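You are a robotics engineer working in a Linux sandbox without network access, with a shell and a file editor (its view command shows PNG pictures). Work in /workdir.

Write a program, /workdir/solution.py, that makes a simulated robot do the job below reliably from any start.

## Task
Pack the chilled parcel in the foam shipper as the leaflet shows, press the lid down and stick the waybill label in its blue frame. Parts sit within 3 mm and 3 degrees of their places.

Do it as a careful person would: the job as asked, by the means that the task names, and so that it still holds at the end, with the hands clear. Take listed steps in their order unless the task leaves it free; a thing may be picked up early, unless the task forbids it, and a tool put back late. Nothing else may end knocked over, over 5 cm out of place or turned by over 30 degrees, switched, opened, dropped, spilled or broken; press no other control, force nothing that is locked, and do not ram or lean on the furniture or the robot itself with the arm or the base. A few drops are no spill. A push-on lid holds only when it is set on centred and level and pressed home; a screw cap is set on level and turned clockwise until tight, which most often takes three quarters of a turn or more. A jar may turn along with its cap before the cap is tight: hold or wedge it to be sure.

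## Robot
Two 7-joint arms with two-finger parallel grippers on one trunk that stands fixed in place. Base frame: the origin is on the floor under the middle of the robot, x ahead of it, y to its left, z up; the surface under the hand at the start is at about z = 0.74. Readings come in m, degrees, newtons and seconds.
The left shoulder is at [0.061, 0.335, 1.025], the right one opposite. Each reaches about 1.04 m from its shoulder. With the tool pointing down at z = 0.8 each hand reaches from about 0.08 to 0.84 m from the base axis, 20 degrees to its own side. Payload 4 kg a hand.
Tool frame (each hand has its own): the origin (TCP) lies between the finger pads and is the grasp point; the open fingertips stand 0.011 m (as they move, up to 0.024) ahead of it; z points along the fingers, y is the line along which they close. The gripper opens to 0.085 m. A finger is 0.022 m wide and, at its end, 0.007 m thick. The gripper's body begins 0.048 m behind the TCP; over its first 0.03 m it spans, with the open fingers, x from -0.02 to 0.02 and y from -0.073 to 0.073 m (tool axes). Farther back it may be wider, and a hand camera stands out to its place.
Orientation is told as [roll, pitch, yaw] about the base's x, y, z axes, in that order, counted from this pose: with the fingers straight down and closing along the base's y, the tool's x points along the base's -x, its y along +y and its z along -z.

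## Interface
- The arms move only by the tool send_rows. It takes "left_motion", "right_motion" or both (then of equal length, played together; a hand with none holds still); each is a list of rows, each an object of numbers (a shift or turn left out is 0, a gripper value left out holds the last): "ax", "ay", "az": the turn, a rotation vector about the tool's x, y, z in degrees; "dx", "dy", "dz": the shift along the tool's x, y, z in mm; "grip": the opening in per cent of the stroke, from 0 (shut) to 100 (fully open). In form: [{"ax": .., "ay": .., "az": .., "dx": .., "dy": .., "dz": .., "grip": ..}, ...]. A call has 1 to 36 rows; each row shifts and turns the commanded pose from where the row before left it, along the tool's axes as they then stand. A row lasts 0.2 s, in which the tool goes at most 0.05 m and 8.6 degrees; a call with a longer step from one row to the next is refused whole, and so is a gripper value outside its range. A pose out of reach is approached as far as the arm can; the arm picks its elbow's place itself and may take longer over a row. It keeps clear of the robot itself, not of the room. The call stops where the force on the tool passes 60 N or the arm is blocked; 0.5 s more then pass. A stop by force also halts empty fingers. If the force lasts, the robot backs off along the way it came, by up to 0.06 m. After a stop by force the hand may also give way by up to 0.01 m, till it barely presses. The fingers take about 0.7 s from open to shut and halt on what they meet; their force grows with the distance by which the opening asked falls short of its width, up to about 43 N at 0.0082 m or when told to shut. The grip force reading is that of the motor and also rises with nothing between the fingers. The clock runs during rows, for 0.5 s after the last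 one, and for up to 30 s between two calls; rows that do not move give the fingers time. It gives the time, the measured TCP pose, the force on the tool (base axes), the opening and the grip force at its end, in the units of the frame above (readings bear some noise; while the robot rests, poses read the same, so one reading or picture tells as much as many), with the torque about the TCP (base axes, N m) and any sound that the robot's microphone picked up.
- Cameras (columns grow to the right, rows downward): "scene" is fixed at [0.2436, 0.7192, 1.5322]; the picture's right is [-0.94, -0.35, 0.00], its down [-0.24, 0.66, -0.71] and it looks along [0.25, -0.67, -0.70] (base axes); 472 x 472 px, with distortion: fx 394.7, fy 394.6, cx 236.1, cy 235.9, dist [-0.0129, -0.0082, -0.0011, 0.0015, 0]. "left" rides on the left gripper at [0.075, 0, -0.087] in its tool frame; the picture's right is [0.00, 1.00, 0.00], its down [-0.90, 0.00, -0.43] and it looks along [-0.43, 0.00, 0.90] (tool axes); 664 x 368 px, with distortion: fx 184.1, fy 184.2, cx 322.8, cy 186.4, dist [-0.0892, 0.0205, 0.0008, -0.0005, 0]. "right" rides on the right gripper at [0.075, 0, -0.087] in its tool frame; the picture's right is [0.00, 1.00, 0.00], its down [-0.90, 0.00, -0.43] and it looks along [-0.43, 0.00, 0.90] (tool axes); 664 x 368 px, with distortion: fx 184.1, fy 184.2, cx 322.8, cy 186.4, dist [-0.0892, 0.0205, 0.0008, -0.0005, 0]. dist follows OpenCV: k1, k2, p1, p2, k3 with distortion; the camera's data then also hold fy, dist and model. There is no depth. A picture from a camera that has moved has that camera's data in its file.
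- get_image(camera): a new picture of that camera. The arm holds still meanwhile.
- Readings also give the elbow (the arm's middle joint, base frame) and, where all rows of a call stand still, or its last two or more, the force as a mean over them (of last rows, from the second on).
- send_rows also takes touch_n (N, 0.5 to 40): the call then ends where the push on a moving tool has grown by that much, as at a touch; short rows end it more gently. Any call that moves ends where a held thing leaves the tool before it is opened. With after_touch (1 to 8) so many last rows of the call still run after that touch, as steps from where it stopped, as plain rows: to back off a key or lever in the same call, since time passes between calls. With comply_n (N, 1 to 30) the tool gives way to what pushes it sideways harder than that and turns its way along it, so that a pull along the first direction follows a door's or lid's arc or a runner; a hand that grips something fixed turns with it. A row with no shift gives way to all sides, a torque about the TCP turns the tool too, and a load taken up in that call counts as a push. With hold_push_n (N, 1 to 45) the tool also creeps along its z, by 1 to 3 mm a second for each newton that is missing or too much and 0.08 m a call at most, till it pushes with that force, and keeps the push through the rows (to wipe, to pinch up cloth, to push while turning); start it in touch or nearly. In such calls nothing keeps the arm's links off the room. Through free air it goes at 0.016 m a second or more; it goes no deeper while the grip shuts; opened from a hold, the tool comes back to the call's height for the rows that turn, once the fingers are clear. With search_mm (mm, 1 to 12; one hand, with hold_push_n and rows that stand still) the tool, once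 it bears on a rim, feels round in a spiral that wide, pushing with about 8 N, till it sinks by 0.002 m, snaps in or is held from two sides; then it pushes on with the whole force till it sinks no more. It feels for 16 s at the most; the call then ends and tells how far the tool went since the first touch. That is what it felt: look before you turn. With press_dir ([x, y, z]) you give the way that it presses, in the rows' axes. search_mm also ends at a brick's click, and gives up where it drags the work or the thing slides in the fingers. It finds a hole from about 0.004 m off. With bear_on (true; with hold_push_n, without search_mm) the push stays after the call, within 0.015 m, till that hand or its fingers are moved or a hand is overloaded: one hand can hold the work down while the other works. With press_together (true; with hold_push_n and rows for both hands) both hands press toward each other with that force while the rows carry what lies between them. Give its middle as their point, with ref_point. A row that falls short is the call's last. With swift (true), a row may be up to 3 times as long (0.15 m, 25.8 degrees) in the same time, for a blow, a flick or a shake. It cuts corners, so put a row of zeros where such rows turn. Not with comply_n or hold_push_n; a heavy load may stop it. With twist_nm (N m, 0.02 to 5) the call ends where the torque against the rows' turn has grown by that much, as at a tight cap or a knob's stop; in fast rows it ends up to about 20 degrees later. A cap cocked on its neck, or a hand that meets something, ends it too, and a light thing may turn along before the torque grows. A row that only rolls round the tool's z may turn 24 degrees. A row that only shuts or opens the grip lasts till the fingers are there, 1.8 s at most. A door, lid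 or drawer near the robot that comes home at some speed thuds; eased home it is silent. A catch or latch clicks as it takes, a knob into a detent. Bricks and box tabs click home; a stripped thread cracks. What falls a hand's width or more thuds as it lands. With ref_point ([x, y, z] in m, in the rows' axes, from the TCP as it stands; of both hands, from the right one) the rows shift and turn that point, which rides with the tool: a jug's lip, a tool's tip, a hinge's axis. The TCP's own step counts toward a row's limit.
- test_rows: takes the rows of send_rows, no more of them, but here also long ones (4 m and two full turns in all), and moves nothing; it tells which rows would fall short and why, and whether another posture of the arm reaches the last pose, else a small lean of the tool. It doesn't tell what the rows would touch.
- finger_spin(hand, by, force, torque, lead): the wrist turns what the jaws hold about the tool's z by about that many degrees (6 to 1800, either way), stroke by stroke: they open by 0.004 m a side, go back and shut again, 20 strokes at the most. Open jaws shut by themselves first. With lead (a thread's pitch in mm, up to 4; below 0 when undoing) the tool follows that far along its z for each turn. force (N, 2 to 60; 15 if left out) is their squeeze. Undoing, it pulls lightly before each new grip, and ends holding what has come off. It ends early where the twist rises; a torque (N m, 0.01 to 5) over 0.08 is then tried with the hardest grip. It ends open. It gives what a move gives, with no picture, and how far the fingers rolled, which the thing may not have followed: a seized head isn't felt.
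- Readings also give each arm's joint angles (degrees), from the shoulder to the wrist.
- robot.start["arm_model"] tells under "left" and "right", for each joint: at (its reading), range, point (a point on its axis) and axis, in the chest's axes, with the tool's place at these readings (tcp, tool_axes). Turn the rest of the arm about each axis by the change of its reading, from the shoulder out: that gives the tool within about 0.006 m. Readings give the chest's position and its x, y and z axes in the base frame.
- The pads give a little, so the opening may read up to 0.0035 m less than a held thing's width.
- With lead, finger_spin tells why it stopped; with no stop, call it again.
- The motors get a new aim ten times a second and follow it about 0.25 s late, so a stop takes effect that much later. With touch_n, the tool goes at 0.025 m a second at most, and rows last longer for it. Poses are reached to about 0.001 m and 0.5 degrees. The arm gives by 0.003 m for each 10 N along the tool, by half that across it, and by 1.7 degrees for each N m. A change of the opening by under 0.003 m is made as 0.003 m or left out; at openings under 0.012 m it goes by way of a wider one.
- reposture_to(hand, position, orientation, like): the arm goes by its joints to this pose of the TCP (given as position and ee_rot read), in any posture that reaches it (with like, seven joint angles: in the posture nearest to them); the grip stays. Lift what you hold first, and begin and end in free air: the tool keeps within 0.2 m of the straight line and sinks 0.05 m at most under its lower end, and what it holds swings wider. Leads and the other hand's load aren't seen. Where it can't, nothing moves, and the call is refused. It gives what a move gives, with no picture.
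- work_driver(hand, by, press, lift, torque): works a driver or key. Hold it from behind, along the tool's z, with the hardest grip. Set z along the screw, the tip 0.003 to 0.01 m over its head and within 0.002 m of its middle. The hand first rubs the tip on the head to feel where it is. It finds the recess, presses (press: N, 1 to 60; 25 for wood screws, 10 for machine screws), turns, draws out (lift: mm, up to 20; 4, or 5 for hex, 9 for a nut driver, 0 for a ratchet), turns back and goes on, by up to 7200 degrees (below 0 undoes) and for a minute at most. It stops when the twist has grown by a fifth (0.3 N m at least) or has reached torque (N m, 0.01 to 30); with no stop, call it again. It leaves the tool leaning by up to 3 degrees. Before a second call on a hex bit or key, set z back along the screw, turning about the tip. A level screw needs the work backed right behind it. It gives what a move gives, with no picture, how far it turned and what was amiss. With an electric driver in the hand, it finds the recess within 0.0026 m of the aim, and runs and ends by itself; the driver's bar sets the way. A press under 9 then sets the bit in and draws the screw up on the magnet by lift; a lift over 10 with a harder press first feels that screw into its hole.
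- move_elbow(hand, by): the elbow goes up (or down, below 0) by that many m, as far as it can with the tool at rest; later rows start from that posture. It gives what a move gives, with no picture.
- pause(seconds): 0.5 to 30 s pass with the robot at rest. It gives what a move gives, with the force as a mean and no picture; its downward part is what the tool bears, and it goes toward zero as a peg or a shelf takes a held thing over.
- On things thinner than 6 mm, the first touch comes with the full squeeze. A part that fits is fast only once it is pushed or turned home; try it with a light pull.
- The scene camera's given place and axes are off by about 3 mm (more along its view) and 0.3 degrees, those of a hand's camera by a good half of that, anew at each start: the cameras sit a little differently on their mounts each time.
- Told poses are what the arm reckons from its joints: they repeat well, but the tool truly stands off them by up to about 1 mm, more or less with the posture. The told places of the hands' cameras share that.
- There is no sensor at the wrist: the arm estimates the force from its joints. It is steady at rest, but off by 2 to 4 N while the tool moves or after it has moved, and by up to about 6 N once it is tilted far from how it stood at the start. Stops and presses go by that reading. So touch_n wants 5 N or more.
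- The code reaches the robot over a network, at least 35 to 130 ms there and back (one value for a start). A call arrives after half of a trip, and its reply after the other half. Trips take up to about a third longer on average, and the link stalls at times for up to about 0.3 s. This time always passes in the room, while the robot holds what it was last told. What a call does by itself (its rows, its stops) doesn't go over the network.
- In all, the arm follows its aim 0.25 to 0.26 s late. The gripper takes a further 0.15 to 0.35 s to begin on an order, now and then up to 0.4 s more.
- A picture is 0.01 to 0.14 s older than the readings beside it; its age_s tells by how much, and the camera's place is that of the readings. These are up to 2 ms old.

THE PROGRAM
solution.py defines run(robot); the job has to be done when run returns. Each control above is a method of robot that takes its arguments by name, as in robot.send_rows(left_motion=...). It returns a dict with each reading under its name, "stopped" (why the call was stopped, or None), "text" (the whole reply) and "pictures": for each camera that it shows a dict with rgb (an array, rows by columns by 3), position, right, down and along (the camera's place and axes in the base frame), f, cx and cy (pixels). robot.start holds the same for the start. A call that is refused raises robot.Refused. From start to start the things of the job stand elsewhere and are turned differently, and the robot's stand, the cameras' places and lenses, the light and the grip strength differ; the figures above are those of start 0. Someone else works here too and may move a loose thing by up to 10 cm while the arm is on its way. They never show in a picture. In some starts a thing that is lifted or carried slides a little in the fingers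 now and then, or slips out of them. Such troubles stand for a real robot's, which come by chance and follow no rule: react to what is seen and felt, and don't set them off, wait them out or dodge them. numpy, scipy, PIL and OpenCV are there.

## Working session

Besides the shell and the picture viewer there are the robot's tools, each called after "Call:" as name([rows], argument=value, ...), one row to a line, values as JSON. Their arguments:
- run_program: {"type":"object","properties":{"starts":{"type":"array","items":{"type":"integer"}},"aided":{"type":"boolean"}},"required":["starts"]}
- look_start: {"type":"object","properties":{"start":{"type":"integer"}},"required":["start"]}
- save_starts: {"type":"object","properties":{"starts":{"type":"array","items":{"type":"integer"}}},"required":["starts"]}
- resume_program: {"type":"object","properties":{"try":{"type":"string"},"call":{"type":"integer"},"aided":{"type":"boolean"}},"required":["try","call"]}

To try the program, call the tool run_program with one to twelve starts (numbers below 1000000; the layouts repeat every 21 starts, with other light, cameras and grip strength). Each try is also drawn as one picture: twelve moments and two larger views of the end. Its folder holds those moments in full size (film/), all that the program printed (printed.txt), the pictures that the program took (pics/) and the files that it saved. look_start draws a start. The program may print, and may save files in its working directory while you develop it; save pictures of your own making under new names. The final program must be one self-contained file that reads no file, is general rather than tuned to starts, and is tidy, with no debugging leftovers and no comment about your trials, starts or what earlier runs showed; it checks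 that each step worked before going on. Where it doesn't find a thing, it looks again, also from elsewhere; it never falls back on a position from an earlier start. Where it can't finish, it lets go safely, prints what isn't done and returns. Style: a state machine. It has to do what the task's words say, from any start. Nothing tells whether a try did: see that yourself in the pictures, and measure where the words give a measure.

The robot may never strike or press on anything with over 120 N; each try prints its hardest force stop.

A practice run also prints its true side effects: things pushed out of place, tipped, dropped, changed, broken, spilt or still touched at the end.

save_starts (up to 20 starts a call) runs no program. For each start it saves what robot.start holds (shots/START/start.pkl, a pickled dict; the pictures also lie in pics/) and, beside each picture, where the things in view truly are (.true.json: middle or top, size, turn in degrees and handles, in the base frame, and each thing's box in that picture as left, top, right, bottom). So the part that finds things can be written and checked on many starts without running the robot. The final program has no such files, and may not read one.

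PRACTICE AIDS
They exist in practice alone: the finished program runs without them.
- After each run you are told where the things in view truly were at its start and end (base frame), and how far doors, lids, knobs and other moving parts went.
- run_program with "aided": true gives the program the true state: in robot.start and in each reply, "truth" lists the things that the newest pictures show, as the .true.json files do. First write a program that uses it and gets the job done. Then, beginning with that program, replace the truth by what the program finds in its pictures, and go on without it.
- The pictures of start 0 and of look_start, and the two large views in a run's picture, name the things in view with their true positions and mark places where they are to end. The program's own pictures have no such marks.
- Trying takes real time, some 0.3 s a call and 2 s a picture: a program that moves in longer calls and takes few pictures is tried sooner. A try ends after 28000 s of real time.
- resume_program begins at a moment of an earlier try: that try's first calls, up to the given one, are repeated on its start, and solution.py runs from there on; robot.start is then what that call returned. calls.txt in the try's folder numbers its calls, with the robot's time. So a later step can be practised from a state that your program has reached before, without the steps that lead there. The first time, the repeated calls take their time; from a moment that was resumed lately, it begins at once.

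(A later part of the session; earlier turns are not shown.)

```bash
cd /workdir && wc -l src/*.py && cat src/p70_job.py
```

```text
    15 src/p00_head.py
    13 src/p05_const.py
    92 src/p10_geom.py
    79 src/p20_kin.py
    45 src/p25_hand.py
   119 src/p30_view.py
   197 src/p35_fit.py
   140 src/p40_kinds.py
    91 src/p45_room.py
   236 src/p50_arm.py
   209 src/p60_plan.py
   134 src/p65_label.py
    83 src/p68_find.py
   197 src/p69_fallen.py
   472 src/p70_job.py
  2122 total


# ---------------------------------------------------------------- the job

MOST_SETBACKS, MOST_SURVEYS = 20, 5
# A part that doesn't go in is tried a little aside, in the shipper's axes.
NUDGES = 0.0015 * np.array([(0, 0, 0), (0, 0, 0), (1, 0, 0), (-1, 0, 0), (0, 1, 0), (0, -1, 0)])


class Job:
    """A state machine: each state is a method that does one step, checks it and gives the next state.
    A step that fails raises a Setback, which leads to the state `recover`."""

    def __init__(self, robot):
        self.link, self.room = Link(robot), Room()
        self.arms = [Arm(self.link, hand) for hand in HANDS]
        self.views, self.pressed = {}, set()
        self.plan = self.print = None
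        self.setbacks = self.surveys = 0

    def run(self, state=None):
        state = state or self.survey
        while state:
            try:
                state = state()
            except Setback as setback:
                print(f"{state.__name__}: {setback}")
                self.setbacks += 1
                state = self.recover if self.setbacks <= MOST_SETBACKS else self.finish

    def free_arms(self):
        return [arm for arm in self.arms if not arm.load]

    def use(self, arm):
        """Makes this arm the working one, and puts the other out of the way."""
        self.arms.sort(key=lambda other: other is not arm)
        self.arms[1].retire(self.room)
        return arm

    def look_round(self, spot, height=0.24):
        """Three views of a spot from above, with a free arm."""
        arm, poses = easiest_views(self.room, self.free_arms(), spot, height)
        self.use(arm)
        views = []
        for pose in poses:
            arm.travel(pose, self.room)
            views.append(arm.look())
        return views

    def look_down(self, spot, spin=0):
        """A close view of a spot from above, with a free arm."""
        arm = self.use(self.free_arms()[0])
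        axes = hand_axes(bearing(arm.aim.R[:, 0]) + spin)
        arm.travel(arm.within_reach(Pose(spot - 0.03 * axes[:, 0], axes).at_height(spot[2] + 0.15)), self.room)
        return arm.look()

    def find_shipper(self):
        """Looks for the open shipper round its last place."""
        last = self.room.one(SHIPPER).pose
        views = self.look_round(last.p)
        if not sight_shipper(self.room, views, [pose for pose, _ in SHIPPER.spot(views, around(last, 0.16), 4)]):
            raise Setback("the shipper isn't in sight")

    # ---- taking stock

    def survey(self):
        """Each arm looks over its half of the bench, each time from a little elsewhere."""
        shift = np.array([(0, 0), (-0.09, 0.07), (0.04, -0.07)][self.surveys % 3])
        self.surveys += 1
        for arm in sorted(self.free_arms(), key=lambda arm: -abs(arm.pose.p[1])):
            if arm in self.views:
                continue
            self.use(arm)
            out, views = arm.kinematics.outward, []
            for x, y, side in ((0.56, 0.42, -90), (0.56, 0.18, -90), (0.58, 0.04, 0)):
                pose = Pose((x + shift[0], out * (y + shift[1]), 1.03), hand_axes(out * side))
                arm.travel(arm.within_reach(pose), self.room)
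                views.append(arm.look())
            if not arm.calibrated:
                self.calibrate(arm, views)
            self.views[arm] = views
        return self.take_stock

    def calibrate(self, arm, views):
        """Takes the camera's colour cast from the table, and its mount error from close looks at the shipper."""
        gain = (TABLE_COLOUR / np.median(np.vstack([view.table_colours() for view in views]), 0)).astype(np.float32)
        arm.gain = arm.gain * gain
        for view in views:
            view.rgb *= gain
        pose = spot_shipper(views)
        if not pose:
            raise Setback("the shipper isn't in sight")
        for side, height in ((-60, 0.92), (10, 0.90), (100, 0.88)):
            axes = hand_axes(-arm.kinematics.outward * side)
            arm.travel(arm.within_reach(Pose(pose.p - 0.025 * axes[:, 0], axes).at_height(height)), self.room)
            views.append(arm.look())
        mount, pose = calibrate(views, SHIPPER.shape, pose, arm.mount)
        fits = [Fit(SHIPPER.shape, pose, [view], ON_LEVEL / 100, reaches=(2,)) for view in views]
        if any(fit.seen > 100 and fit.share < 0.5 for fit in fits) or not all(fit.good() for fit in fits[-3:]):
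            raise Setback("the shipper's pictures don't agree")
        arm.mount, arm.calibrated = mount, True
        self.room.things = [Thing(SHIPPER, pose)]

    def take_stock(self):
        """Notes all things that aren't packed yet."""
        room, views, self.views = self.room, sum(self.views.values(), []), {}
        if not room.one(RACK):
            rack = find_rack(views)
            if not rack:
                raise Setback("the divider rack isn't in sight")
            room.furnish(rack, views)
        held = [arm.load.thing for arm in self.arms if arm.load]
        room.things = [thing for thing in room.things if thing.place or thing.kind in (SHIPPER, RACK) or thing in held]
        rack = room.one(RACK).pose
        room.things += [Thing(kind, fit.pose) for kind, fit in racked(rack, views)]
        area = (*BENCH[:2], rack.p[1] - 0.52, rack.p[1] + 0.58)
        for kind, count in STOCK.items():
            fits = [fit for fit in kind.find(views, area, count + 1) if not room.in_shipper(fit.pose)]
            room.things += [Thing(kind, fit.pose) for fit in fits[:count - len(room.all(kind))]]
        for label in room.loose(LABEL):
            room.dispenser = label.pose = label.pose if label.pose.R[0, 0] > 0 else label.pose @ Pose.flat(0, 0, 0, 180)
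        return self.choose

    def look_again(self):
        return self.survey if self.surveys < MOST_SURVEYS else self.finish

    def choose(self):
        """Picks the next step of the leaflet."""
        room, self.plan = self.room, None
        if not all(map(room.at, PACKING)):
            return self.plan_move
        if LID not in self.pressed:
            return self.press_lid
        if room.at(LABEL_PLACE):
            return self.inspect_label if LABEL in self.pressed else self.press_label
        self.plan = next((arm.load for arm in self.arms if arm.load), None)
        if self.plan:
            return self.post_watcher
        return self.sight_label if room.one(LABEL) else self.look_again

    # ---- packing

    def plan_move(self):
        room, shipper, arms = self.room, self.room.one(SHIPPER).pose, self.free_arms()
        place = next(place for place in PACKING if not room.at(place))
        loose, target = sorted(room.loose(place.kind), key=lambda thing: apart(thing.pose, shipper)), shipper @ place.pose
        plans = itertools.chain((best_plan(room, arms, thing, GRASPS[thing.kind], target, place) for thing in loose),
                                (staging_plan(room, arms, thing, target) for thing in loose))
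        self.plan = next(filter(None, plans), None)
        return self.approach if self.plan else self.look_again

    def approach(self):
        plan, arm = self.plan, self.use(self.plan.arm)
        planned = plan.thing.pose
        arm.travel(arm.within_reach(plan.pick().raised(plan.grasp.depth + 0.018)), self.room, plan.grasp.opening)
        if not locate(self.room, plan.thing, [arm.look()]):
            raise Setback(f"the {plan.thing.kind.name} isn't where it was")
        if apart(planned, plan.thing.pose) > 0.008 or planned.angle_to(plan.thing.pose) > 8:
            return self.choose
        return self.take

    def take(self):
        plan, arm = self.plan, self.plan.arm
        pick = plan.pick()
        arm.go(pick.raised(plan.grasp.depth + 0.005))
        if not arm.line(pick, 0.005, touch_n=10):
            raise Setback("the fingers met something")
        arm.settle(pick)
        arm.grip(0)
        if plan.thing.kind is LID:
            arm.follow([arm.aim])
        if not plan.is_held():
            arm.grip(plan.grasp.opening)
            raise Setback(f"the fingers missed the {plan.thing.kind.name}")
        arm.load = plan
        if not plan.grasp.tipped.tilt:
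            plan.note_hold(arm.pose)
        arm.line(arm.aim.moved((plan.thing.pose @ plan.grasp.tipped).R[:, 2] * 0.02), 0.007)
        return self.carry

    def carry(self):
        """Brings the thing over the shipper, and looks at both."""
        plan, arm, room = self.plan, self.use(self.plan.arm), self.room
        kind = plan.thing.kind
        above = plan.put(room).raised(room.highest(plan.thing) + HEADROOM - plan.target(room).p[2])
        if kind is LID:
            above = above.moved(0.14 * above.R[:, 1] * np.sign(above.R[:, 1] @ (plan.pick().p - above.p) or 1))
        if plan.is_held():
            arm.travel(arm.within_reach(above), room)
        if not plan.is_held():
            raise Setback(f"the {kind.name} has slipped out")
        view = arm.look()
        if kind not in DIVIDERS:
            plan.note_slide(view, plan.held_kind().shape)
        view.hide(arm.pose.at(plan.outline()))
        if plan.place.packed and not sight_shipper(room, [view]):
            return self.seek_shipper
        return self.set_lid if plan.place is LID_PLACE else self.insert

    def seek_shipper(self):
        self.find_shipper()
        return self.carry

    def line_up(self, entry):
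        """Brings the held thing over its place and down to the entry. Gives by how much the aim must lead."""
        arm = self.plan.arm
        if apart(arm.aim, entry) > 0.004 or arm.aim.angle_to(entry) > 2:
            arm.go(arm.within_reach(entry.at_height(max(arm.aim.p[2], entry.p[2] + 0.015))))
        if not arm.line(entry, 0.005, touch_n=8):
            raise Setback(f"the {self.plan.thing.kind.name} met something above its place")
        return arm.settle(entry).p - entry.p

    def insert(self):
        """Lowers the thing till it touches, which must be where it stands on the floor."""
        plan, arm, room = self.plan, self.plan.arm, self.room
        axes = room.one(SHIPPER).pose.R
        put, bias = plan.put(room).moved(axes @ NUDGES[plan.tries % len(NUDGES)]), axes @ plan.place.bias
        rim = TABLE + LIP - plan.target(room).p[2] if plan.place.packed else 0.0
        put = put.moved(self.line_up(put.moved(bias).raised(rim + 0.005)))
        corners = [arm.aim]
        if plan.place.packed:
            corners += [put.moved(bias).raised(rim - 0.006), put.raised(rim - 0.012), put.raised(0.006)]
        path = [pose for a, b in zip(corners, corners[1:]) for pose in between(a, b, 0.004)]
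        arm.follow(path + between(corners[-1], put.raised(-0.01), 0.002), touch_n=8)
        if not plan.is_held() or abs(arm.pose.p[2] - plan.put(room).p[2]) > 0.005:
            raise Setback(f"the {plan.thing.kind.name} doesn't go in")
        return self.let_go

    def set_lid(self):
        """A squeezed lid is too narrow for the shipper: it is set on the bottles' caps and sinks as it is let go."""
        plan, arm = self.plan, self.plan.arm
        put, end = plan.put(self.room), plan.target(self.room).R[:, 0] * np.sign(plan.grasp.tool.p[0])
        put = put.moved(-0.0007 * end)
        put = put.moved(self.line_up(put.raised(CAPS - LEDGE + 0.008)))
        arm.line(put.raised(CAPS - LEDGE + 0.001 if plan.held_kind() is SQUEEZED_LID else 0.0), 0.003, touch_n=8)
        return self.let_go

    def let_go(self):
        plan, arm, room = self.plan, self.plan.arm, self.room
        plan.thing.pose, plan.thing.place = plan.target(room), plan.place if plan.place.packed else None
        arm.let_go()
        clear = arm.aim.raised(plan.grasp.depth + 0.008)
        above = arm.within_reach(clear.at_height(room.highest() + 0.06))
        arm.follow(between(arm.aim, clear, 0.012) + between(clear, above, 0.03))
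        arm.grip(FULL_OPENING)
        if not plan.place.packed:
            return self.choose
        return self.inspect_lid if plan.place is LID_PLACE else self.inspect

    def inspect(self):
        """Checks that the part stands in its place; in doubt, from other sides."""
        thing, left_at, view = self.plan.thing, self.plan.thing.pose, self.plan.arm.look()
        if sight_shipper(self.room, [view]) and stands_packed(thing, view):
            return self.choose
        self.find_shipper()
        if any(stands_packed(thing, self.look_down(thing.pose.p, spin)) for spin in (0, -90)):
            return self.choose
        thing.pose, thing.place = left_at, None
        raise Setback(f"the {thing.kind.name} isn't in its place")

    # ---- the lid

    def inspect_lid(self):
        """Checks that the lid lies level and flush on the shipper. If not, it counts as loose where it lies."""
        room, lid, self.plan = self.room, self.room.one(LID), None
        fit = Fit(LID.shape, lid.pose, [self.look_down(lid.pose.p)], ANYHOW, reaches=(8, 4, 2, 2))
        pose = fit.pose if fit.good(0.7) else find_lid(self.look_round(lid.pose.p), lid.pose)
        if pose and np.abs(pose.at(slab(SHIPPER_HALF, 0, 0))[:, 2] - TABLE - LEDGE).max() < 0.004:
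            flush = Pose.flat(*pose.p[:2], TABLE, pose.yaw)
            room.move(room.one(SHIPPER), flush)
            room.move(lid, flush.raised(LEDGE))
            lid.place = LID_PLACE
            return self.choose
        lid.place = None
        self.pressed.discard(LID)
        if pose:
            room.move(lid, pose)
        else:
            room.things.remove(lid)
        raise Setback("the lid isn't seated")

    def press(self, spots, forces):
        arm, pads = easiest_press(self.room, self.free_arms(), spots)
        if not arm:
            raise Setback("the lid can't be reached")
        self.use(arm).press(pads, forces, self.room)

    def press_lid(self):
        self.press(self.room.one(LID).pose.at([(x, 0, LID_TOP) for x in (0, 0.06, -0.06)]), (35, 18, 18))
        self.pressed.add(LID)
        return self.inspect_lid

    # ---- the label

    def sight_label(self):
        """Finds the label on its feeder and learns its print."""
        room, label = self.room, self.room.one(LABEL)
        arm = self.use(min(self.arms, key=lambda arm: np.linalg.norm(arm.kinematics.shoulder - label.pose.p)))
        arm.travel(arm.within_reach(label.pose @ Pose((-0.09, 0, 0.06), hand_axes(0, 30))), room)
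        view, last = arm.look(), label.pose
        if not locate(room, label, [view]):
            room.things.remove(label)
            raise Setback("the label isn't on its feeder")
        room.dispenser = label.pose
        if apart(label.pose, last) > 0.015:
            return self.sight_label
        self.print, self.plan = Print(view, label.pose), label_plan(room, self.arms)
        if not self.plan:
            raise Setback("the label can't be reached")
        return self.pinch_label

    def pinch_label(self):
        """Takes the label by the end that stands out from the feeder."""
        plan, arm, room = self.plan, self.use(self.plan.arm), self.room
        pinch = plan.pick()
        before = pinch.moved(-0.03 * plan.thing.pose.R[:, 0])
        arm.travel(before, room, LABEL_OPENING)
        came = arm.line(pinch, 0.006, touch_n=10)
        if came:
            arm.settle(pinch)
            arm.grip(0)
        if not came or arm.width > 0.008:
            arm.grip(LABEL_OPENING)
            arm.line(before, 0.006)
            raise Setback("the fingers met the feeder")
        arm.line(pinch.raised(0.03), 0.005)
        arm.line(arm.within_reach(before.raised(0.19)), 0.015)
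        if shows_paper(arm.look(), plan.thing.pose):
            raise Setback("the label stayed on its feeder")
        arm.load = plan
        return self.post_watcher

    def post_watcher(self):
        """The free hand takes up a post from which it sees the frame, and checks that the lid is where it was."""
        plan, room, watcher = self.plan, self.room, self.free_arms()[0]
        for post in lookouts(room, watcher, plan)[2 * plan.tries:][:10]:
            path = watcher.way(post, room)
            if path and watcher.follow(path, FULL_OPENING):
                break
        else:
            raise Setback("there is no post from which to watch the label")
        if not sight_frame(watcher.look(), plan.frame(room)):
            raise Setback("the lid isn't where it was")
        return self.lay_label

    def steer_label(self, rise, looks):
        """Slides the label on its far edge till the watcher sees it in line with the frame. Tells whether it is."""
        plan, arm, room, watcher = self.plan, self.plan.arm, self.room, self.free_arms()[0]
        for _ in range(looks):
            view = watcher.look()
            view.hide_hand(arm.pose, arm.width)
            off = self.print.match(view, plan.frame(room), max(rise, 0))
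            if not off or np.linalg.norm(off.p) < 0.001 and abs(off.yaw) < 1:
                return bool(off)
            plan.shift = off.inv() @ plan.shift
            arm.line(plan.laying(room, rise), 0.003)
        return False

    def lay_label(self):
        """Sets the hanging label down on its far edge, where the glue doesn't take yet, and steers it into place."""
        plan, arm, room = self.plan, self.plan.arm, self.room
        arc = plan.arc(room, plan.hanging, STEEP)
        arm.travel(arc[0].raised(0.03), room)
        if not arm.follow(between(arm.aim, arc[0], 0.01) + arc[1:]) or not self.steer_label(STEEP, 6):
            plan.shift = Pose()
            raise Setback("the label isn't seen in line with its frame")
        return self.stick_label

    def stick_label(self):
        """Lays the label out, and draws the lower finger level from under its end, so as not to lift it."""
        plan, arm, room = self.plan, self.plan.arm, self.room
        arm.follow(plan.arc(room, STEEP, SHALLOW))
        self.steer_label(SHALLOW, 4)
        arm.follow(plan.arc(room, SHALLOW, LAID))
        plan.thing.pose, plan.thing.place = plan.frame(room), LABEL_PLACE
        arm.let_go()
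        arm.line(arm.aim.moved(-0.026 * plan.frame(room).R[:, 0]), 0.0015)
        arm.line(arm.aim.moved(-0.02 * arm.aim.R[:, 2]), 0.005)
        arm.lift(0.06)
        return self.choose

    def press_label(self):
        spots = [(x, y, 0) for x in (0.026, 0.052, 0, -0.026, -0.052) for y in (0, 0.034, -0.034)]
        self.press(self.room.one(LABEL).pose.at(spots), itertools.repeat(12))
        self.pressed.add(LABEL)
        return self.inspect_lid

    def inspect_label(self):
        """Checks that the label lies in its frame. One that is stuck amiss can only be told of."""
        label = self.room.one(LABEL)
        off = self.print.match(self.look_down(self.room.one(LID).pose.p), label.pose)
        if not off or np.linalg.norm(off.p) > 0.003 or abs(off.yaw) > 3:
            label.place = None
        return self.finish

    # ---- when a step has failed

    def recover(self):
        """Takes the hands up, and goes on with what is still held or looks for what isn't."""
        plan, room = self.plan, self.room
        for arm in self.arms:
            arm.line(arm.within_reach(arm.aloft(arm.aim, room)), 0.012)
        if not all(arm.calibrated for arm in self.arms) or not room.one(RACK):
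            return self.survey
        if plan:
            plan.tries += 1
        if room.at(LID_PLACE):
            return self.inspect_lid
        if not plan or plan.thing.place:
            return self.choose
        return self.retry if plan.arm.load else self.seek

    def retry(self):
        plan, thing = self.plan, self.plan.thing
        if not plan.is_held():
            below = (plan.arm.pose @ plan.in_hand).at_height(thing.pose.p[2])
            if apart(below, plan.target(self.room)) < 0.01:
                return self.let_go
            plan.arm.load = None
            if apart(below, thing.pose) > 0.01:
                thing.pose = Pose.flat(*below.p, below.yaw)
            return self.seek
        if thing.kind in DIVIDERS and plan.tries % 3 == 1:
            return self.show_divider
        if plan.tries > len(NUDGES):
            plan.turn_back()
        return self.carry

    def show_divider(self):
        """Shows the held divider to the other hand's camera, as its own sees it only edge on."""
        plan, arm, room, watcher = self.plan, self.use(self.plan.arm), self.room, self.free_arms()[0]
        options = []
        for x, side, quarter in itertools.product((0.48, 0.55, 0.62), (60, 75, 90, 105), (90, -90)):
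            spot, side = np.array([x, 0, 0.89]), -side * watcher.kinematics.outward
            shown = Pose.flat(*spot, side + quarter) @ plan.in_hand.inv()
            post = Pose(spot - 0.17 * heading(side) + 0.04 * UP, hand_axes(side, 60))
            options.append((effort(room, arm, shown, 0.0, plan.thing) + effort(room, watcher, post, FULL_OPENING, None), shown, post))
        _, shown, post = min(options, key=first)
        arm.travel(shown, room)
        watcher.travel(post, room)
        view = watcher.look()
        view.hide_hand(arm.pose, arm.width)
        plan.note_slide(view, plan.thing.kind.outline)
        return self.carry

    def seek(self):
        """Looks for a thing that was moved or has fallen."""
        thing = self.plan.thing
        if thing.kind is LID:
            return self.inspect_lid
        if not locate(self.room, thing, self.look_round(thing.pose.p), 0.2):
            self.room.things.remove(thing)
        return self.choose

    def finish(self):
        """Puts back what is still held, takes the hands away and tells what isn't done."""
        room = self.room
        for arm in self.arms:
            with contextlib.suppress(Setback):
                if arm.load:
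                    back = arm.load.pick()
                    arm.travel(back.raised(0.04), room)
                    arm.line(back, 0.004, touch_n=8)
                    arm.let_go()
                arm.retire(room)
        undone = [f"a {place.kind.name} isn't in its place" for place in PACKING + [LABEL_PLACE] if not room.at(place)]
        undone += [f"the {kind.name} isn't pressed down" for kind in (LID, LABEL) if kind not in self.pressed]
        print("Not done: " + "; ".join(undone) if undone else "The parcel is packed, shut and labelled.")


def run(robot):
    Job(robot).run()
```

```bash
cd /workdir && cat src/p69_fallen.py && cat src/p60_plan.py
```

```text
# ---------------------------------------------------------------- finding what has fallen

def skin(pieces, count=600):
    """Points spread evenly over convex pieces, and their outward normals, as long as the area that each stands for."""
    hulls = [spatial.ConvexHull(piece) for piece in pieces]
    a, b, c = np.vstack([hull.points[hull.simplices] for hull in hulls]).transpose(1, 0, 2)
    areas = np.r_[0, np.cumsum(np.linalg.norm(np.cross(b - a, c - a), axis=1) / 2)]
    share, face = np.modf(np.interp(np.arange(0.5, count) / count * areas[-1], areas, np.arange(len(areas))))
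    face, mix = face.astype(int), (np.arange(count) * 0.618034 % 1)[:, None]
    points = a[face] + np.sqrt(share)[:, None] * ((b - a)[face] * mix + (c - a)[face] * (1 - mix))
    return points, np.vstack([hull.equations[:, :3] for hull in hulls])[face] * areas[-1] / count


class Look:
    """How a kind of part looks however it lies: its convex pieces, the mask of its colour, and the marks
    on it, which are dark in the picture plane `plane` and tell its top from its bottom."""

    # The search's rounds: how many poses go on, their steps in metres, the pictures' blur, every which point counts.
    ROUNDS = ((400, 0.012, 3, 7), (120, 0.006, 2, 5), (40, 0.003, 1, 3), (12, 0.0012, 0.5, 1), (4, 0.0005, 0.5, 1))

    def __init__(self, kind, pieces, mask, plane, marks):
        self.kind, self.mask, self.plane, self.middle = kind, mask, plane, UP * kind.height / 2
        self.marks = np.array(marks) - self.middle
        points, normals = skin(pieces)
        coloured = spatial.distance.cdist(points, marks).min(1) > (0.004 if kind.period else 0.012)
        self.points, self.normals = points[coloured] - self.middle, normals[coloured]
        self.levers = np.sqrt(self.points.var(0).sum() - self.points.var(0))

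    def evidence(self, view, room):
        """For each pixel: 1 if it shows the colour and no known thing explains that, -1 if the part can't be there,
        and about 0 where it may be hidden."""
        alike = [t.corners() for t in room.things if t.kind in LOOKS and LOOKS[t.kind].mask == self.mask]
        cover = [t.pose.at(body.corners) for t in room.things if t.kind is not RACK for body in t.kind.bodies
                 if body.corners[:, 2].max() > FLOOR]
        mask = view.plane(self.mask)
        return view.without(alike).clear * (mask - (1 - mask) * (0.25 + 0.75 * view.without(cover).clear))

    def scores(self, sights, centres, turns, every):
        """For each pose: the evidence summed over its pictures, and their area."""
        points = centres[:, None] + self.points[::every] @ turns.transpose(0, 2, 1)
        normals = self.normals[::every] @ turns.transpose(0, 2, 1)
        total = area = 0
        for view, evidence in sights:
            rays = view.camera.p - points
            weights = np.maximum((rays * normals).sum(-1), 0) / np.linalg.norm(rays, axis=-1) ** 3
            total = total + (weights * view.sample(evidence, view.project(points))).sum(1)
            area = area + (weights * view.sample(view.clear, view.project(points))).sum(1)
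        return total - area * (np.minimum(points[..., 2].min(1) - TABLE, 0) / 0.01) ** 2, area

    def find(self, views, room, area):
        """The pose of such a part in the area, other than the known ones; or None."""
        rng, maps = np.random.default_rng(0), [self.evidence(view, room) for view in views]
        grid = np.mgrid[area[0]:area[1]:0.008, area[2]:area[3]:0.008, TABLE:TABLE + 0.11:10j].reshape(3, -1).T
        votes = np.array([view.sample(cv2.GaussianBlur(np.maximum(image, 0), (0, 0), 4), view.project(grid.reshape(-1, 10, 3)))
                          for view, image in zip(views, maps)])
        votes = (votes.sum(0) - votes.max(0)).ravel() ** 3 + 1e-12
        centres, turns = grid[rng.choice(len(grid), 1500, p=votes / votes.sum())], Rotation.random(1500, rng).as_matrix()
        for keep, step, blur, every in self.ROUNDS:
            sights = [(view, cv2.GaussianBlur(image, (0, 0), blur)) for view, image in zip(views, maps)]
            best = self.scores(sights, centres, turns, every)[0]
            order = np.argsort(-best)[:keep]
            centres, turns, best = centres[order], turns[order], best[order]
            for _ in range(60):
                steps = step * rng.normal(size=(keep, 6)) * (rng.random((keep, 6)) < 0.5)
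                tried = centres + steps[:, :3], turns @ Rotation.from_rotvec(steps[:, 3:] / self.levers).as_matrix()
                score = self.scores(sights, *tried, every)[0]
                better = score > best
                centres[better], turns[better], best[better] = tried[0][better], tried[1][better], score[better]
        k = np.argmax(best)
        self.score = best[k] / (self.scores(sights, centres, turns, 1)[1][k] + 1e-9)
        if self.score < 0.15:
            return None
        ways = [Pose(centres[k], turns[k] @ turn((1, 0, 0), flip)) for flip in (0, 180)[:2 if self.kind.period else 1]]
        return self.at_rest(min(ways, key=lambda way: self.marks_brightness(way, views) - 20 * way.R[2, 2]) @ Pose(-self.middle))

    def marks_brightness(self, middle, views):
        values = []
        for view in views:
            marks = self.marks[self.marks[:, 1] * middle.local(view.camera.p)[1] >= 0]
            values.append(view.sample(view.plane(self.plane), view.project(middle.at(marks))).mean())
        return np.mean(values)

    def at_rest(self, pose):
        """The pose, laid flat on the table if it nearly is. A bottle is turned so that its y is level."""
        R, middle = pose.R, pose.at(self.middle)
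        if not self.kind.period:
            R = R @ turn(UP, bearing(R[2]))
        up = np.round(R[2])
        flat = Pose(R=R @ Rotation.align_vectors([unit(R[2])], [unit(up)])[0].as_matrix())
        heights = flat.at(self.kind.corners - self.middle)[:, 2]
        if np.linalg.norm(R[2] - up) < 0.15 and middle[2] + heights.min() < TABLE + 0.005:
            R, middle[2] = flat.R, TABLE - heights.min()
        return Pose(middle, R) @ Pose(-self.middle)


def card_look(kind, slots, bottom):
    return Look(kind, [kind.corners], "is card", "brown", [(x, 0, bottom + z) for x in slots for z in np.arange(0.002, 0.02, 0.002)])


WHOLE_BOTTLE = [BOTTLE_PIECES[0], np.vstack([BOTTLE_PIECES[1], circle(0.026, 0)])]
LOOKS = {
    CHILLI: Look(CHILLI, WHOLE_BOTTLE, "is red", "red", circle(0.026, 0.022)),
    HONEY: Look(HONEY, WHOLE_BOTTLE, "is yellow", "yellow", circle(0.026, 0.022)),
    BRICK: Look(BRICK, BRICK_PIECES, "is ice", "blue",
                np.mgrid[-0.012:0.012:7j, -0.0095:0.0095:2j, 0.044:0.056:5j].reshape(3, -1).T),
    LONG_DIVIDER: card_look(LONG_DIVIDER, (-0.030, 0.030), 0.022),
    SHORT_DIVIDER: card_look(SHORT_DIVIDER, (0.0,), 0.0),
}


# ---------------------------------------------------------------- taking up what has fallen

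def card_holds(stations):
    xs = sorted({side * x for x in stations for side in SIDES})
    return [((0, 1, 0), 0.003, [(x, 0, 0.026) for x in xs]), ((0, 0, 1), 0.044, [(x, 0, 0.022) for x in xs])]


# The lines across which a part can be pinched, each with its width there and the spots to pinch.
BOTTLE_HOLDS = [(heading(side), 0.052, [(0, 0, 0.015), (0, 0, 0.028)]) for side in range(0, 180, 30)]
HOLDS = {
    CHILLI: BOTTLE_HOLDS,
    HONEY: BOTTLE_HOLDS,
    BRICK: [((1, 0, 0), 0.055, [(0, 0, 0.012), (0, 0, 0.022)]),
            ((0, 1, 0), 0.019, [(x, 0, 0.014) for x in (-0.014, 0, 0.014)])],
    LONG_DIVIDER: card_holds((0, 0.05, 0.066, 0.078)),
    SHORT_DIVIDER: card_holds((0.015, 0.032, 0.047)),
}


def pinches(thing):
    """Grasps of a fallen part. The fingers come from as straight above as the line across it allows, pitched about
    that line and leaning from it, and reach past it by their bite."""
    down = -thing.pose.R[2]
    for across, width, spots in HOLDS[thing.kind]:
        leans = (0, 14, -14, 26, -26) if thing.kind in DIVIDERS else (0,)
        for y, spot, lean, pitch, bite in itertools.product(np.outer(SIDES, across), spots, leans, (0, 20, -20, 40, -40),
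                                                            (0.012, 0.006, 0.002)):
            if abs(down @ y) > 0.92:
                break
            z = unit(down - (down @ y) * y)
            axes = np.column_stack([np.cross(y, z), y, z])
            reach = bite + width / 2 * abs(np.sin(np.radians(lean))) - 0.011 * abs(np.sin(np.radians(pitch)))
            tool = Pose(spot, axes) @ Pose(reach * UP, turn((0, 1, 0), pitch)) @ Pose(-tip_ahead(width) * UP)
            askew = Pose(spot, turn(axes[:, 0], lean)) @ Pose(-np.array(spot))
            tool, tipped = (tool, askew) if width < 0.01 else (askew @ tool, Pose())
            cost = 300 * (0.012 - bite) + (pitch / 20) ** 2 + (lean / 10) ** 2 + 30 * np.linalg.norm(spot[0])
            yield Grasp(tool, width, width + 0.017, width + 0.011, 0.04, cost, tipped)


def hands_apart(held, taken):
    """The least gap between a hand that has a part in one grasp and a hand that comes to take it in another."""
    holder = held.tool.at(np.vstack([hand_points(held.release) - back * UP for back in (0, 0.01)]))
    taker = taken.tool.at(np.vstack([hand_points(taken.opening) - back * UP for back in (0, 0.01, 0.03)]))
    return spatial.distance.cdist(holder, taker).min()


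def meeting(room, giving, taking):
    """The part's pose in which one plan's hand best passes it to the other's, and the effort of both."""
    plans, thing = (giving, taking), giving.thing
    square = Rotation.align_vectors([(0.2, -0.7 * plan.arm.kinematics.outward, -0.7) for plan in plans],
                                    [plan.grasp.tool.R[:, 2] for plan in plans])[0]
    options = []
    for x, *angles in itertools.product((0.46, 0.56), (0, 25, -25), (0, -25, -50, 25), (0, 30, -30)):
        pose = Pose((x, 0, 0.96), (Rotation.from_euler("xyz", angles, degrees=True) * square).as_matrix())
        pose = pose @ Pose(-UP * thing.kind.height / 2)
        options.append((sum(effort(room, plan.arm, pose @ plan.grasp.tool, plan.grasp.opening, thing) for plan in plans), pose))
    for cost, pose in sorted(options, key=first)[:6]:
        body = giving.arm.body(pose @ giving.grasp.tool, giving.release)
        if np.isfinite(cost + taking.arm.crowding((pose @ taking.grasp.tool) @ Pose(-0.09 * UP), taking.grasp.opening, [body])):
            return cost, pose
    return np.inf, None


def rescue_plan(room, arms, thing, target, place):
    """The easiest way to pack a fallen part: in the grasp that takes it up, or else with the other hand. Or None."""
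    grasps = [grasp for grasp in pinches(thing)
              if room.gaps((thing.pose @ grasp.tipped @ grasp.tool).at(hand_points(grasp.width)), thing, 0.001).min() > -0.001]
    direct = best_plan(room, arms, thing, GRASPS[thing.kind] + grasps, target, place)
    if direct or len(arms) < 2:
        return direct
    picks = [Plan(arm, thing, grasp, None, 0, grasp.cost + effort(room, arm, thing.pose @ grasp.tipped @ grasp.tool, grasp.opening, thing))
             for arm in arms for grasp in grasps]
    puts = [plan for arm in arms for grasp in GRASPS[thing.kind] if not grasp.tipped.tilt
            for plan in [best_put(room, arm, thing, grasp, target, place)] if np.isfinite(plan.cost)]
    pairs = sorted(((pick.cost + put.cost, pick, put) for pick in picks for put in puts
                    if np.isfinite(pick.cost) and pick.arm is not put.arm), key=first)
    options = []
    for cost, pick, put in itertools.islice((pair for pair in pairs if hands_apart(pair[1].grasp, pair[2].grasp) > 0.015), 24):
        extra, pose = meeting(room, pick, put)
        options.append((cost + extra, pick, put, pose))
    cost, pick, put, pose = min(options, key=first, default=(np.inf, None, None, None))
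    if not np.isfinite(cost):
        return None
    pick.place, pick.sequel = Place(thing.kind, pose, packed=False), put
    return pick


# ---------------------------------------------------------------- grasps and places

class Place:
    """Where a part belongs, in the shipper's axes; it passes the rim shifted by `bias`.
    A place that isn't `packed` is a spot elsewhere, in the base's axes."""

    def __init__(self, kind, pose, bias=(0, 0, 0), packed=True):
        self.kind, self.pose, self.bias, self.packed = kind, pose, np.array(bias, float), packed


PACKING = ([Place(LONG_DIVIDER, Pose.flat(0, 0, FLOOR, 0))]
           + [Place(SHORT_DIVIDER, Pose.flat(0.030 * a, 0, FLOOR, 90)) for a in SIDES]
           + [Place(HONEY, Pose.flat(0, 0.0302 * b, FLOOR, 0)) for b in SIDES]
           + [Place(CHILLI, Pose.flat(0.0602 * a, 0.0302 * b, FLOOR, 0)) for a in SIDES for b in SIDES]
           + [Place(BRICK, Pose.flat(0.1075 * a, 0.030 * b, FLOOR, 90), (-0.002 * a, -0.0005 * b, 0))
              for a in SIDES for b in SIDES]
           + [Place(LID, Pose.flat(0, 0, LEDGE, 0))])
LID_PLACE = PACKING[-1]
LABEL_PLACE = Place(LABEL, Pose.flat(0, 0, LEDGE + LID_TOP, 0))


class Grasp:
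    """A way to hold a thing across its `width`: `tool` is the hand's pose in the thing's axes, once the fingers have
    `tipped` it square to the pads. They come over it by `depth` at their `opening`, and let go to `release`."""

    def __init__(self, tool, width, opening, release, depth, cost, tipped):
        self.tool, self.width, self.opening, self.release = tool, width, opening, release
        self.depth, self.cost, self.tipped = depth, cost, tipped


def top_grasp(kind, width, opening, release, low, side, pitch, x=0.0, lean=0.0, cost=0.0):
    """The pads meet the thing at `x` along it and reach from the height `low` up to its top; `side` and `pitch`
    turn the hand in the thing's axes; a divider may be tipped by `lean` in its rack."""
    axes, swing, depth = hand_axes(side, pitch), np.radians(pitch), kind.height - low
    back = depth / 2 * np.cos(swing)
    contact = np.array([x, 0, low + back * np.cos(swing) + 0.011 * abs(np.sin(swing))])
    cost += abs(pitch) / 12 + (pitch / 30) ** 2 + (pitch < 0) + abs(lean) / 3
    return Grasp(Pose(contact - (tip_ahead(width) - back) * axes[:, 2], axes), width, opening, release, depth, cost,
                 Pose(R=turn((1, 0, 0), lean)))


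def divider_grasps(kind, offsets):
    return [top_grasp(kind, 0.003, 0.020, 0.014, low, side, pitch, x, lean, cost)
            for low, cost in ((0.014, 0), (0.022, 8)) for side in (0, 180) for x in offsets
            for pitch in (0, 12, 24, 33, 42, -12, -24) for lean in (0, 3, -3, 6, -6, 9, -9)]


def bottle_grasps(kind):
    return [top_grasp(kind, 0.035, 0.055, 0.047, 0.059, side, pitch) for side in range(0, 360, 30)
            for pitch in (0, 12, 24, 36, -15, -30)]


PITCHES = (0, 10, 20, 30, 40, -10, -20, -30)
GRASPS = {
    LONG_DIVIDER: divider_grasps(LONG_DIVIDER, (0.0,)),
    SHORT_DIVIDER: divider_grasps(SHORT_DIVIDER, (-0.030, -0.021, 0.021, 0.030)),
    CHILLI: bottle_grasps(CHILLI),
    HONEY: bottle_grasps(HONEY),
    BRICK: [top_grasp(BRICK, 0.019, 0.036, 0.026, 0.0495, side, pitch) for side in (0, 180) for pitch in PITCHES],
    LID: [top_grasp(LID, 0.041, FULL_OPENING, FULL_OPENING, LID_TOP + 0.001, side, pitch, x) for side in (0, 180)
          for x in (-HANDLE_AT, HANDLE_AT) for pitch in PITCHES],
}
# Grasps that only serve to set a thing down nearer by.
SPARE_GRASPS = {BRICK: [top_grasp(BRICK, 0.055, 0.075, 0.07, 0.04, side, pitch) for side in (90, 270) for pitch in PITCHES]}


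class Plan:
    """One part's move: the arm and grasp that take it, and its place, turned by `spin`.
    A plan with a `sequel` ends where the other hand takes the part over."""

    def __init__(self, arm, thing, grasp, place, spin, cost):
        self.arm, self.thing, self.grasp, self.place, self.spin, self.cost = arm, thing, grasp, place, spin, cost
        self.in_hand, self.release, self.tries = grasp.tool.inv(), grasp.release, 0
        self.sequel = None

    def pick(self):
        return self.thing.pose @ self.grasp.tipped @ self.grasp.tool

    def before(self, room_to_spare):
        """The hand's pose before it comes over the thing."""
        pick = self.pick()
        return pick.moved((-pick.R[:, 2] if self.thing.fallen else UP) * (self.grasp.depth + room_to_spare))

    def note_hold(self, tool):
        """Notes where the thing sits in fingers that have shut on it at this pose: they square it to the pads."""
        self.in_hand.p[[0, 2]] = tool.local(self.thing.pose.p)[[0, 2]]

    def note_slide(self, view, shape):
        """Notes how the thing sits in the fingers if this view shows that it has slid."""
        tool = self.arm.pose
        held, (x, y, _) = tool @ self.in_hand, tool.R.T
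        free = freedoms(("shift", x, 0.002), ("shift", y, 0.001), ("shift", UP, 0.008), ("turn", y, 6))
        free[-1, :3] = np.cross(free[-1, 3:], held.p - tool.p)
        for ways in (free[:-1], free):
            fit = max((Fit(shape, held.raised(-sunk), [view], ways, reaches=(6, 4, 2, 2))
                       for sunk in (0, 0.008, 0.016, 0.024, -0.008)), key=lambda fit: round(fit.share, 1))
            if fit.good(0.7):
                if fit.pose.angle_to(held) > 3:
                    self.in_hand = tool.inv() @ fit.pose
                elif abs(fit.pose.p[2] - held.p[2]) > 0.0025:
                    self.in_hand = tool.inv() @ held.at_height(fit.pose.p[2])
                return

    def turn_back(self):
        """Makes the spot from which the thing was taken its place."""
        self.place, self.spin, self.sequel = Place(self.thing.kind, self.thing.pose, packed=False), 0, None

    def held_kind(self):
        return SQUEEZED_LID if self.thing.kind is LID and self.arm.width < 0.06 else self.thing.kind

    def is_held(self):
        if self.thing.kind is LID:
            return 0.03 < self.arm.width < 0.075
        return max(-0.005, -0.5 * self.grasp.width) < self.arm.width - self.grasp.width < 0.003

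    def outline(self):
        """Points round the held thing, in tool axes."""
        return self.in_hand.at(self.held_kind().corners)

    def target(self, room):
        frame = room.one(SHIPPER).pose if self.place.packed else Pose()
        return frame @ self.place.pose @ Pose.flat(0, 0, 0, self.spin)

    def put(self, room):
        return self.target(room) @ self.in_hand.inv()


def effort(room, arm, tool, opening, thing):
    """How awkward it is for the hand to come down to a pose: infinite if it is out of reach or blocked."""
    cost = arm.kinematics.posture(tool, 0.727)[1] + (min(0, arm.kinematics.outward * tool.p[1] + 0.08) / 0.08) ** 2
    if np.isfinite(cost):
        cost += arm.kinematics.posture(tool.raised(0.04), 0.733)[1]
    if np.isfinite(cost):
        gaps = room.gaps(tool.at(hand_points(opening)), thing, heed=0.015)
        cost += np.inf if gaps.min() < 0.001 else 4 * ((1 - np.minimum(gaps, 0.015) / 0.015) ** 2).sum()
    return cost


def best_put(room, arm, thing, grasp, target, place):
    """The plan that sets a thing in this grasp down at the target pose with the least effort."""
    cost, spin = min((effort(room, arm, target @ Pose.flat(0, 0, 0, spin) @ grasp.tool, grasp.release, thing), spin)
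                     for spin in range(0, 360, thing.kind.period or 30))
    return Plan(arm, thing, grasp, place, spin, grasp.cost + cost)


def best_plan(room, arms, thing, grasps, target, place):
    """The easiest way to take a thing to the target pose, or None."""
    best, least = None, np.inf
    for arm, grasp in itertools.product(arms, sorted(grasps, key=lambda grasp: grasp.cost)):
        cost = 1.5 * arms.index(arm)
        if cost + grasp.cost < least:
            cost += effort(room, arm, thing.pose @ grasp.tipped @ grasp.tool, grasp.opening, thing)
        if cost + grasp.cost < least:
            plan = best_put(room, arm, thing, grasp, target, place)
            if cost + plan.cost < least:
                best, least = plan, cost + plan.cost
    return best


def staging_plan(room, arms, thing, target):
    """A way to set a thing down on a free spot from which it can be packed, or None."""
    kind = thing.kind
    spots = [Pose.flat(x, y, TABLE, yaw) for x in np.arange(0.34, 0.7, 0.04) for y in np.arange(-0.44, 0.45, 0.04)
             for yaw in (0, 45, 90, 135)[:4 if kind.period else 1]]
    spots.sort(key=lambda spot: np.linalg.norm(spot.p - thing.pose.p))
    free = (spot for spot in spots if np.sort(room.gaps(spot.at(kind.corners) + 0.02 * UP, thing))[1:2].min(initial=1) > 0.035)
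    for spot in itertools.islice(free, 40):
        place = Place(kind, spot, packed=False)
        plan = best_plan(room, arms, thing, GRASPS[kind] + SPARE_GRASPS.get(kind, []), spot, place)
        if plan and best_plan(room, arms, Thing(kind, spot), GRASPS[kind], target, place):
            return plan
    return None


def viewpoint(room, arm, spot, offset, side):
    """The hand's pose at which its camera, about at this offset from a spot, sees it clear of the fingers."""
    eye = spot + offset
    for _ in range(2):
        axes = hand_axes(side, 8 + np.degrees(np.arctan2((spot - eye) @ heading(side), (eye - spot)[2])))
        pose = arm.within_reach(arm.aloft(Pose(eye - axes @ CAMERA_AT, axes), room))
        eye = pose.at(CAMERA_AT)
    return pose


def easiest_views(room, arms, spot, height):
    """The arm, and three poses of it, from which its camera sees a spot best from about this height over it."""
    options = []
    for arm, side in itertools.product(arms, range(0, 360, 30)):
        offsets = height * np.array([(-0.3, -0.55, 1), (0.35, 0, 1), (-0.3, 0.55, 1)]) @ turn(UP, side).T
        poses = [viewpoint(room, arm, spot, offset, side) for offset in offsets]
        cost = sum(effort(room, arm, pose, FULL_OPENING, None) / 3 + 30 * np.linalg.norm(pose.at(CAMERA_AT) - spot - offset)
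                   for pose, offset in zip(poses, offsets))
        options.append((cost + 2 * arms.index(arm) + arm.aim.angle_to(poses[0]) / 60, arm, poses))
    _, arm, poses = min(options, key=first)
    return arm, poses[::-1] if apart(arm.aim, poses[-1]) < apart(arm.aim, poses[0]) else poses


def easiest_press(room, arms, spots):
    """The arm, and its poses, that press best on these spots of the lid."""
    best, least = (None, None), np.inf
    for arm, side in itertools.product(arms, range(0, 360, 30)):
        pads = [fingertips(spot, hand_axes(room.one(LID).pose.yaw + side)) for spot in spots]
        cost = np.mean([effort(room, arm, pad.raised(0.02), 0.0, None) for pad in pads])
        cost += arms.index(arm) + arm.aim.angle_to(pads[0]) / 90 + (side % 90 > 0)
        if cost < least:
            best, least = (arm, pads), cost
    return best
```

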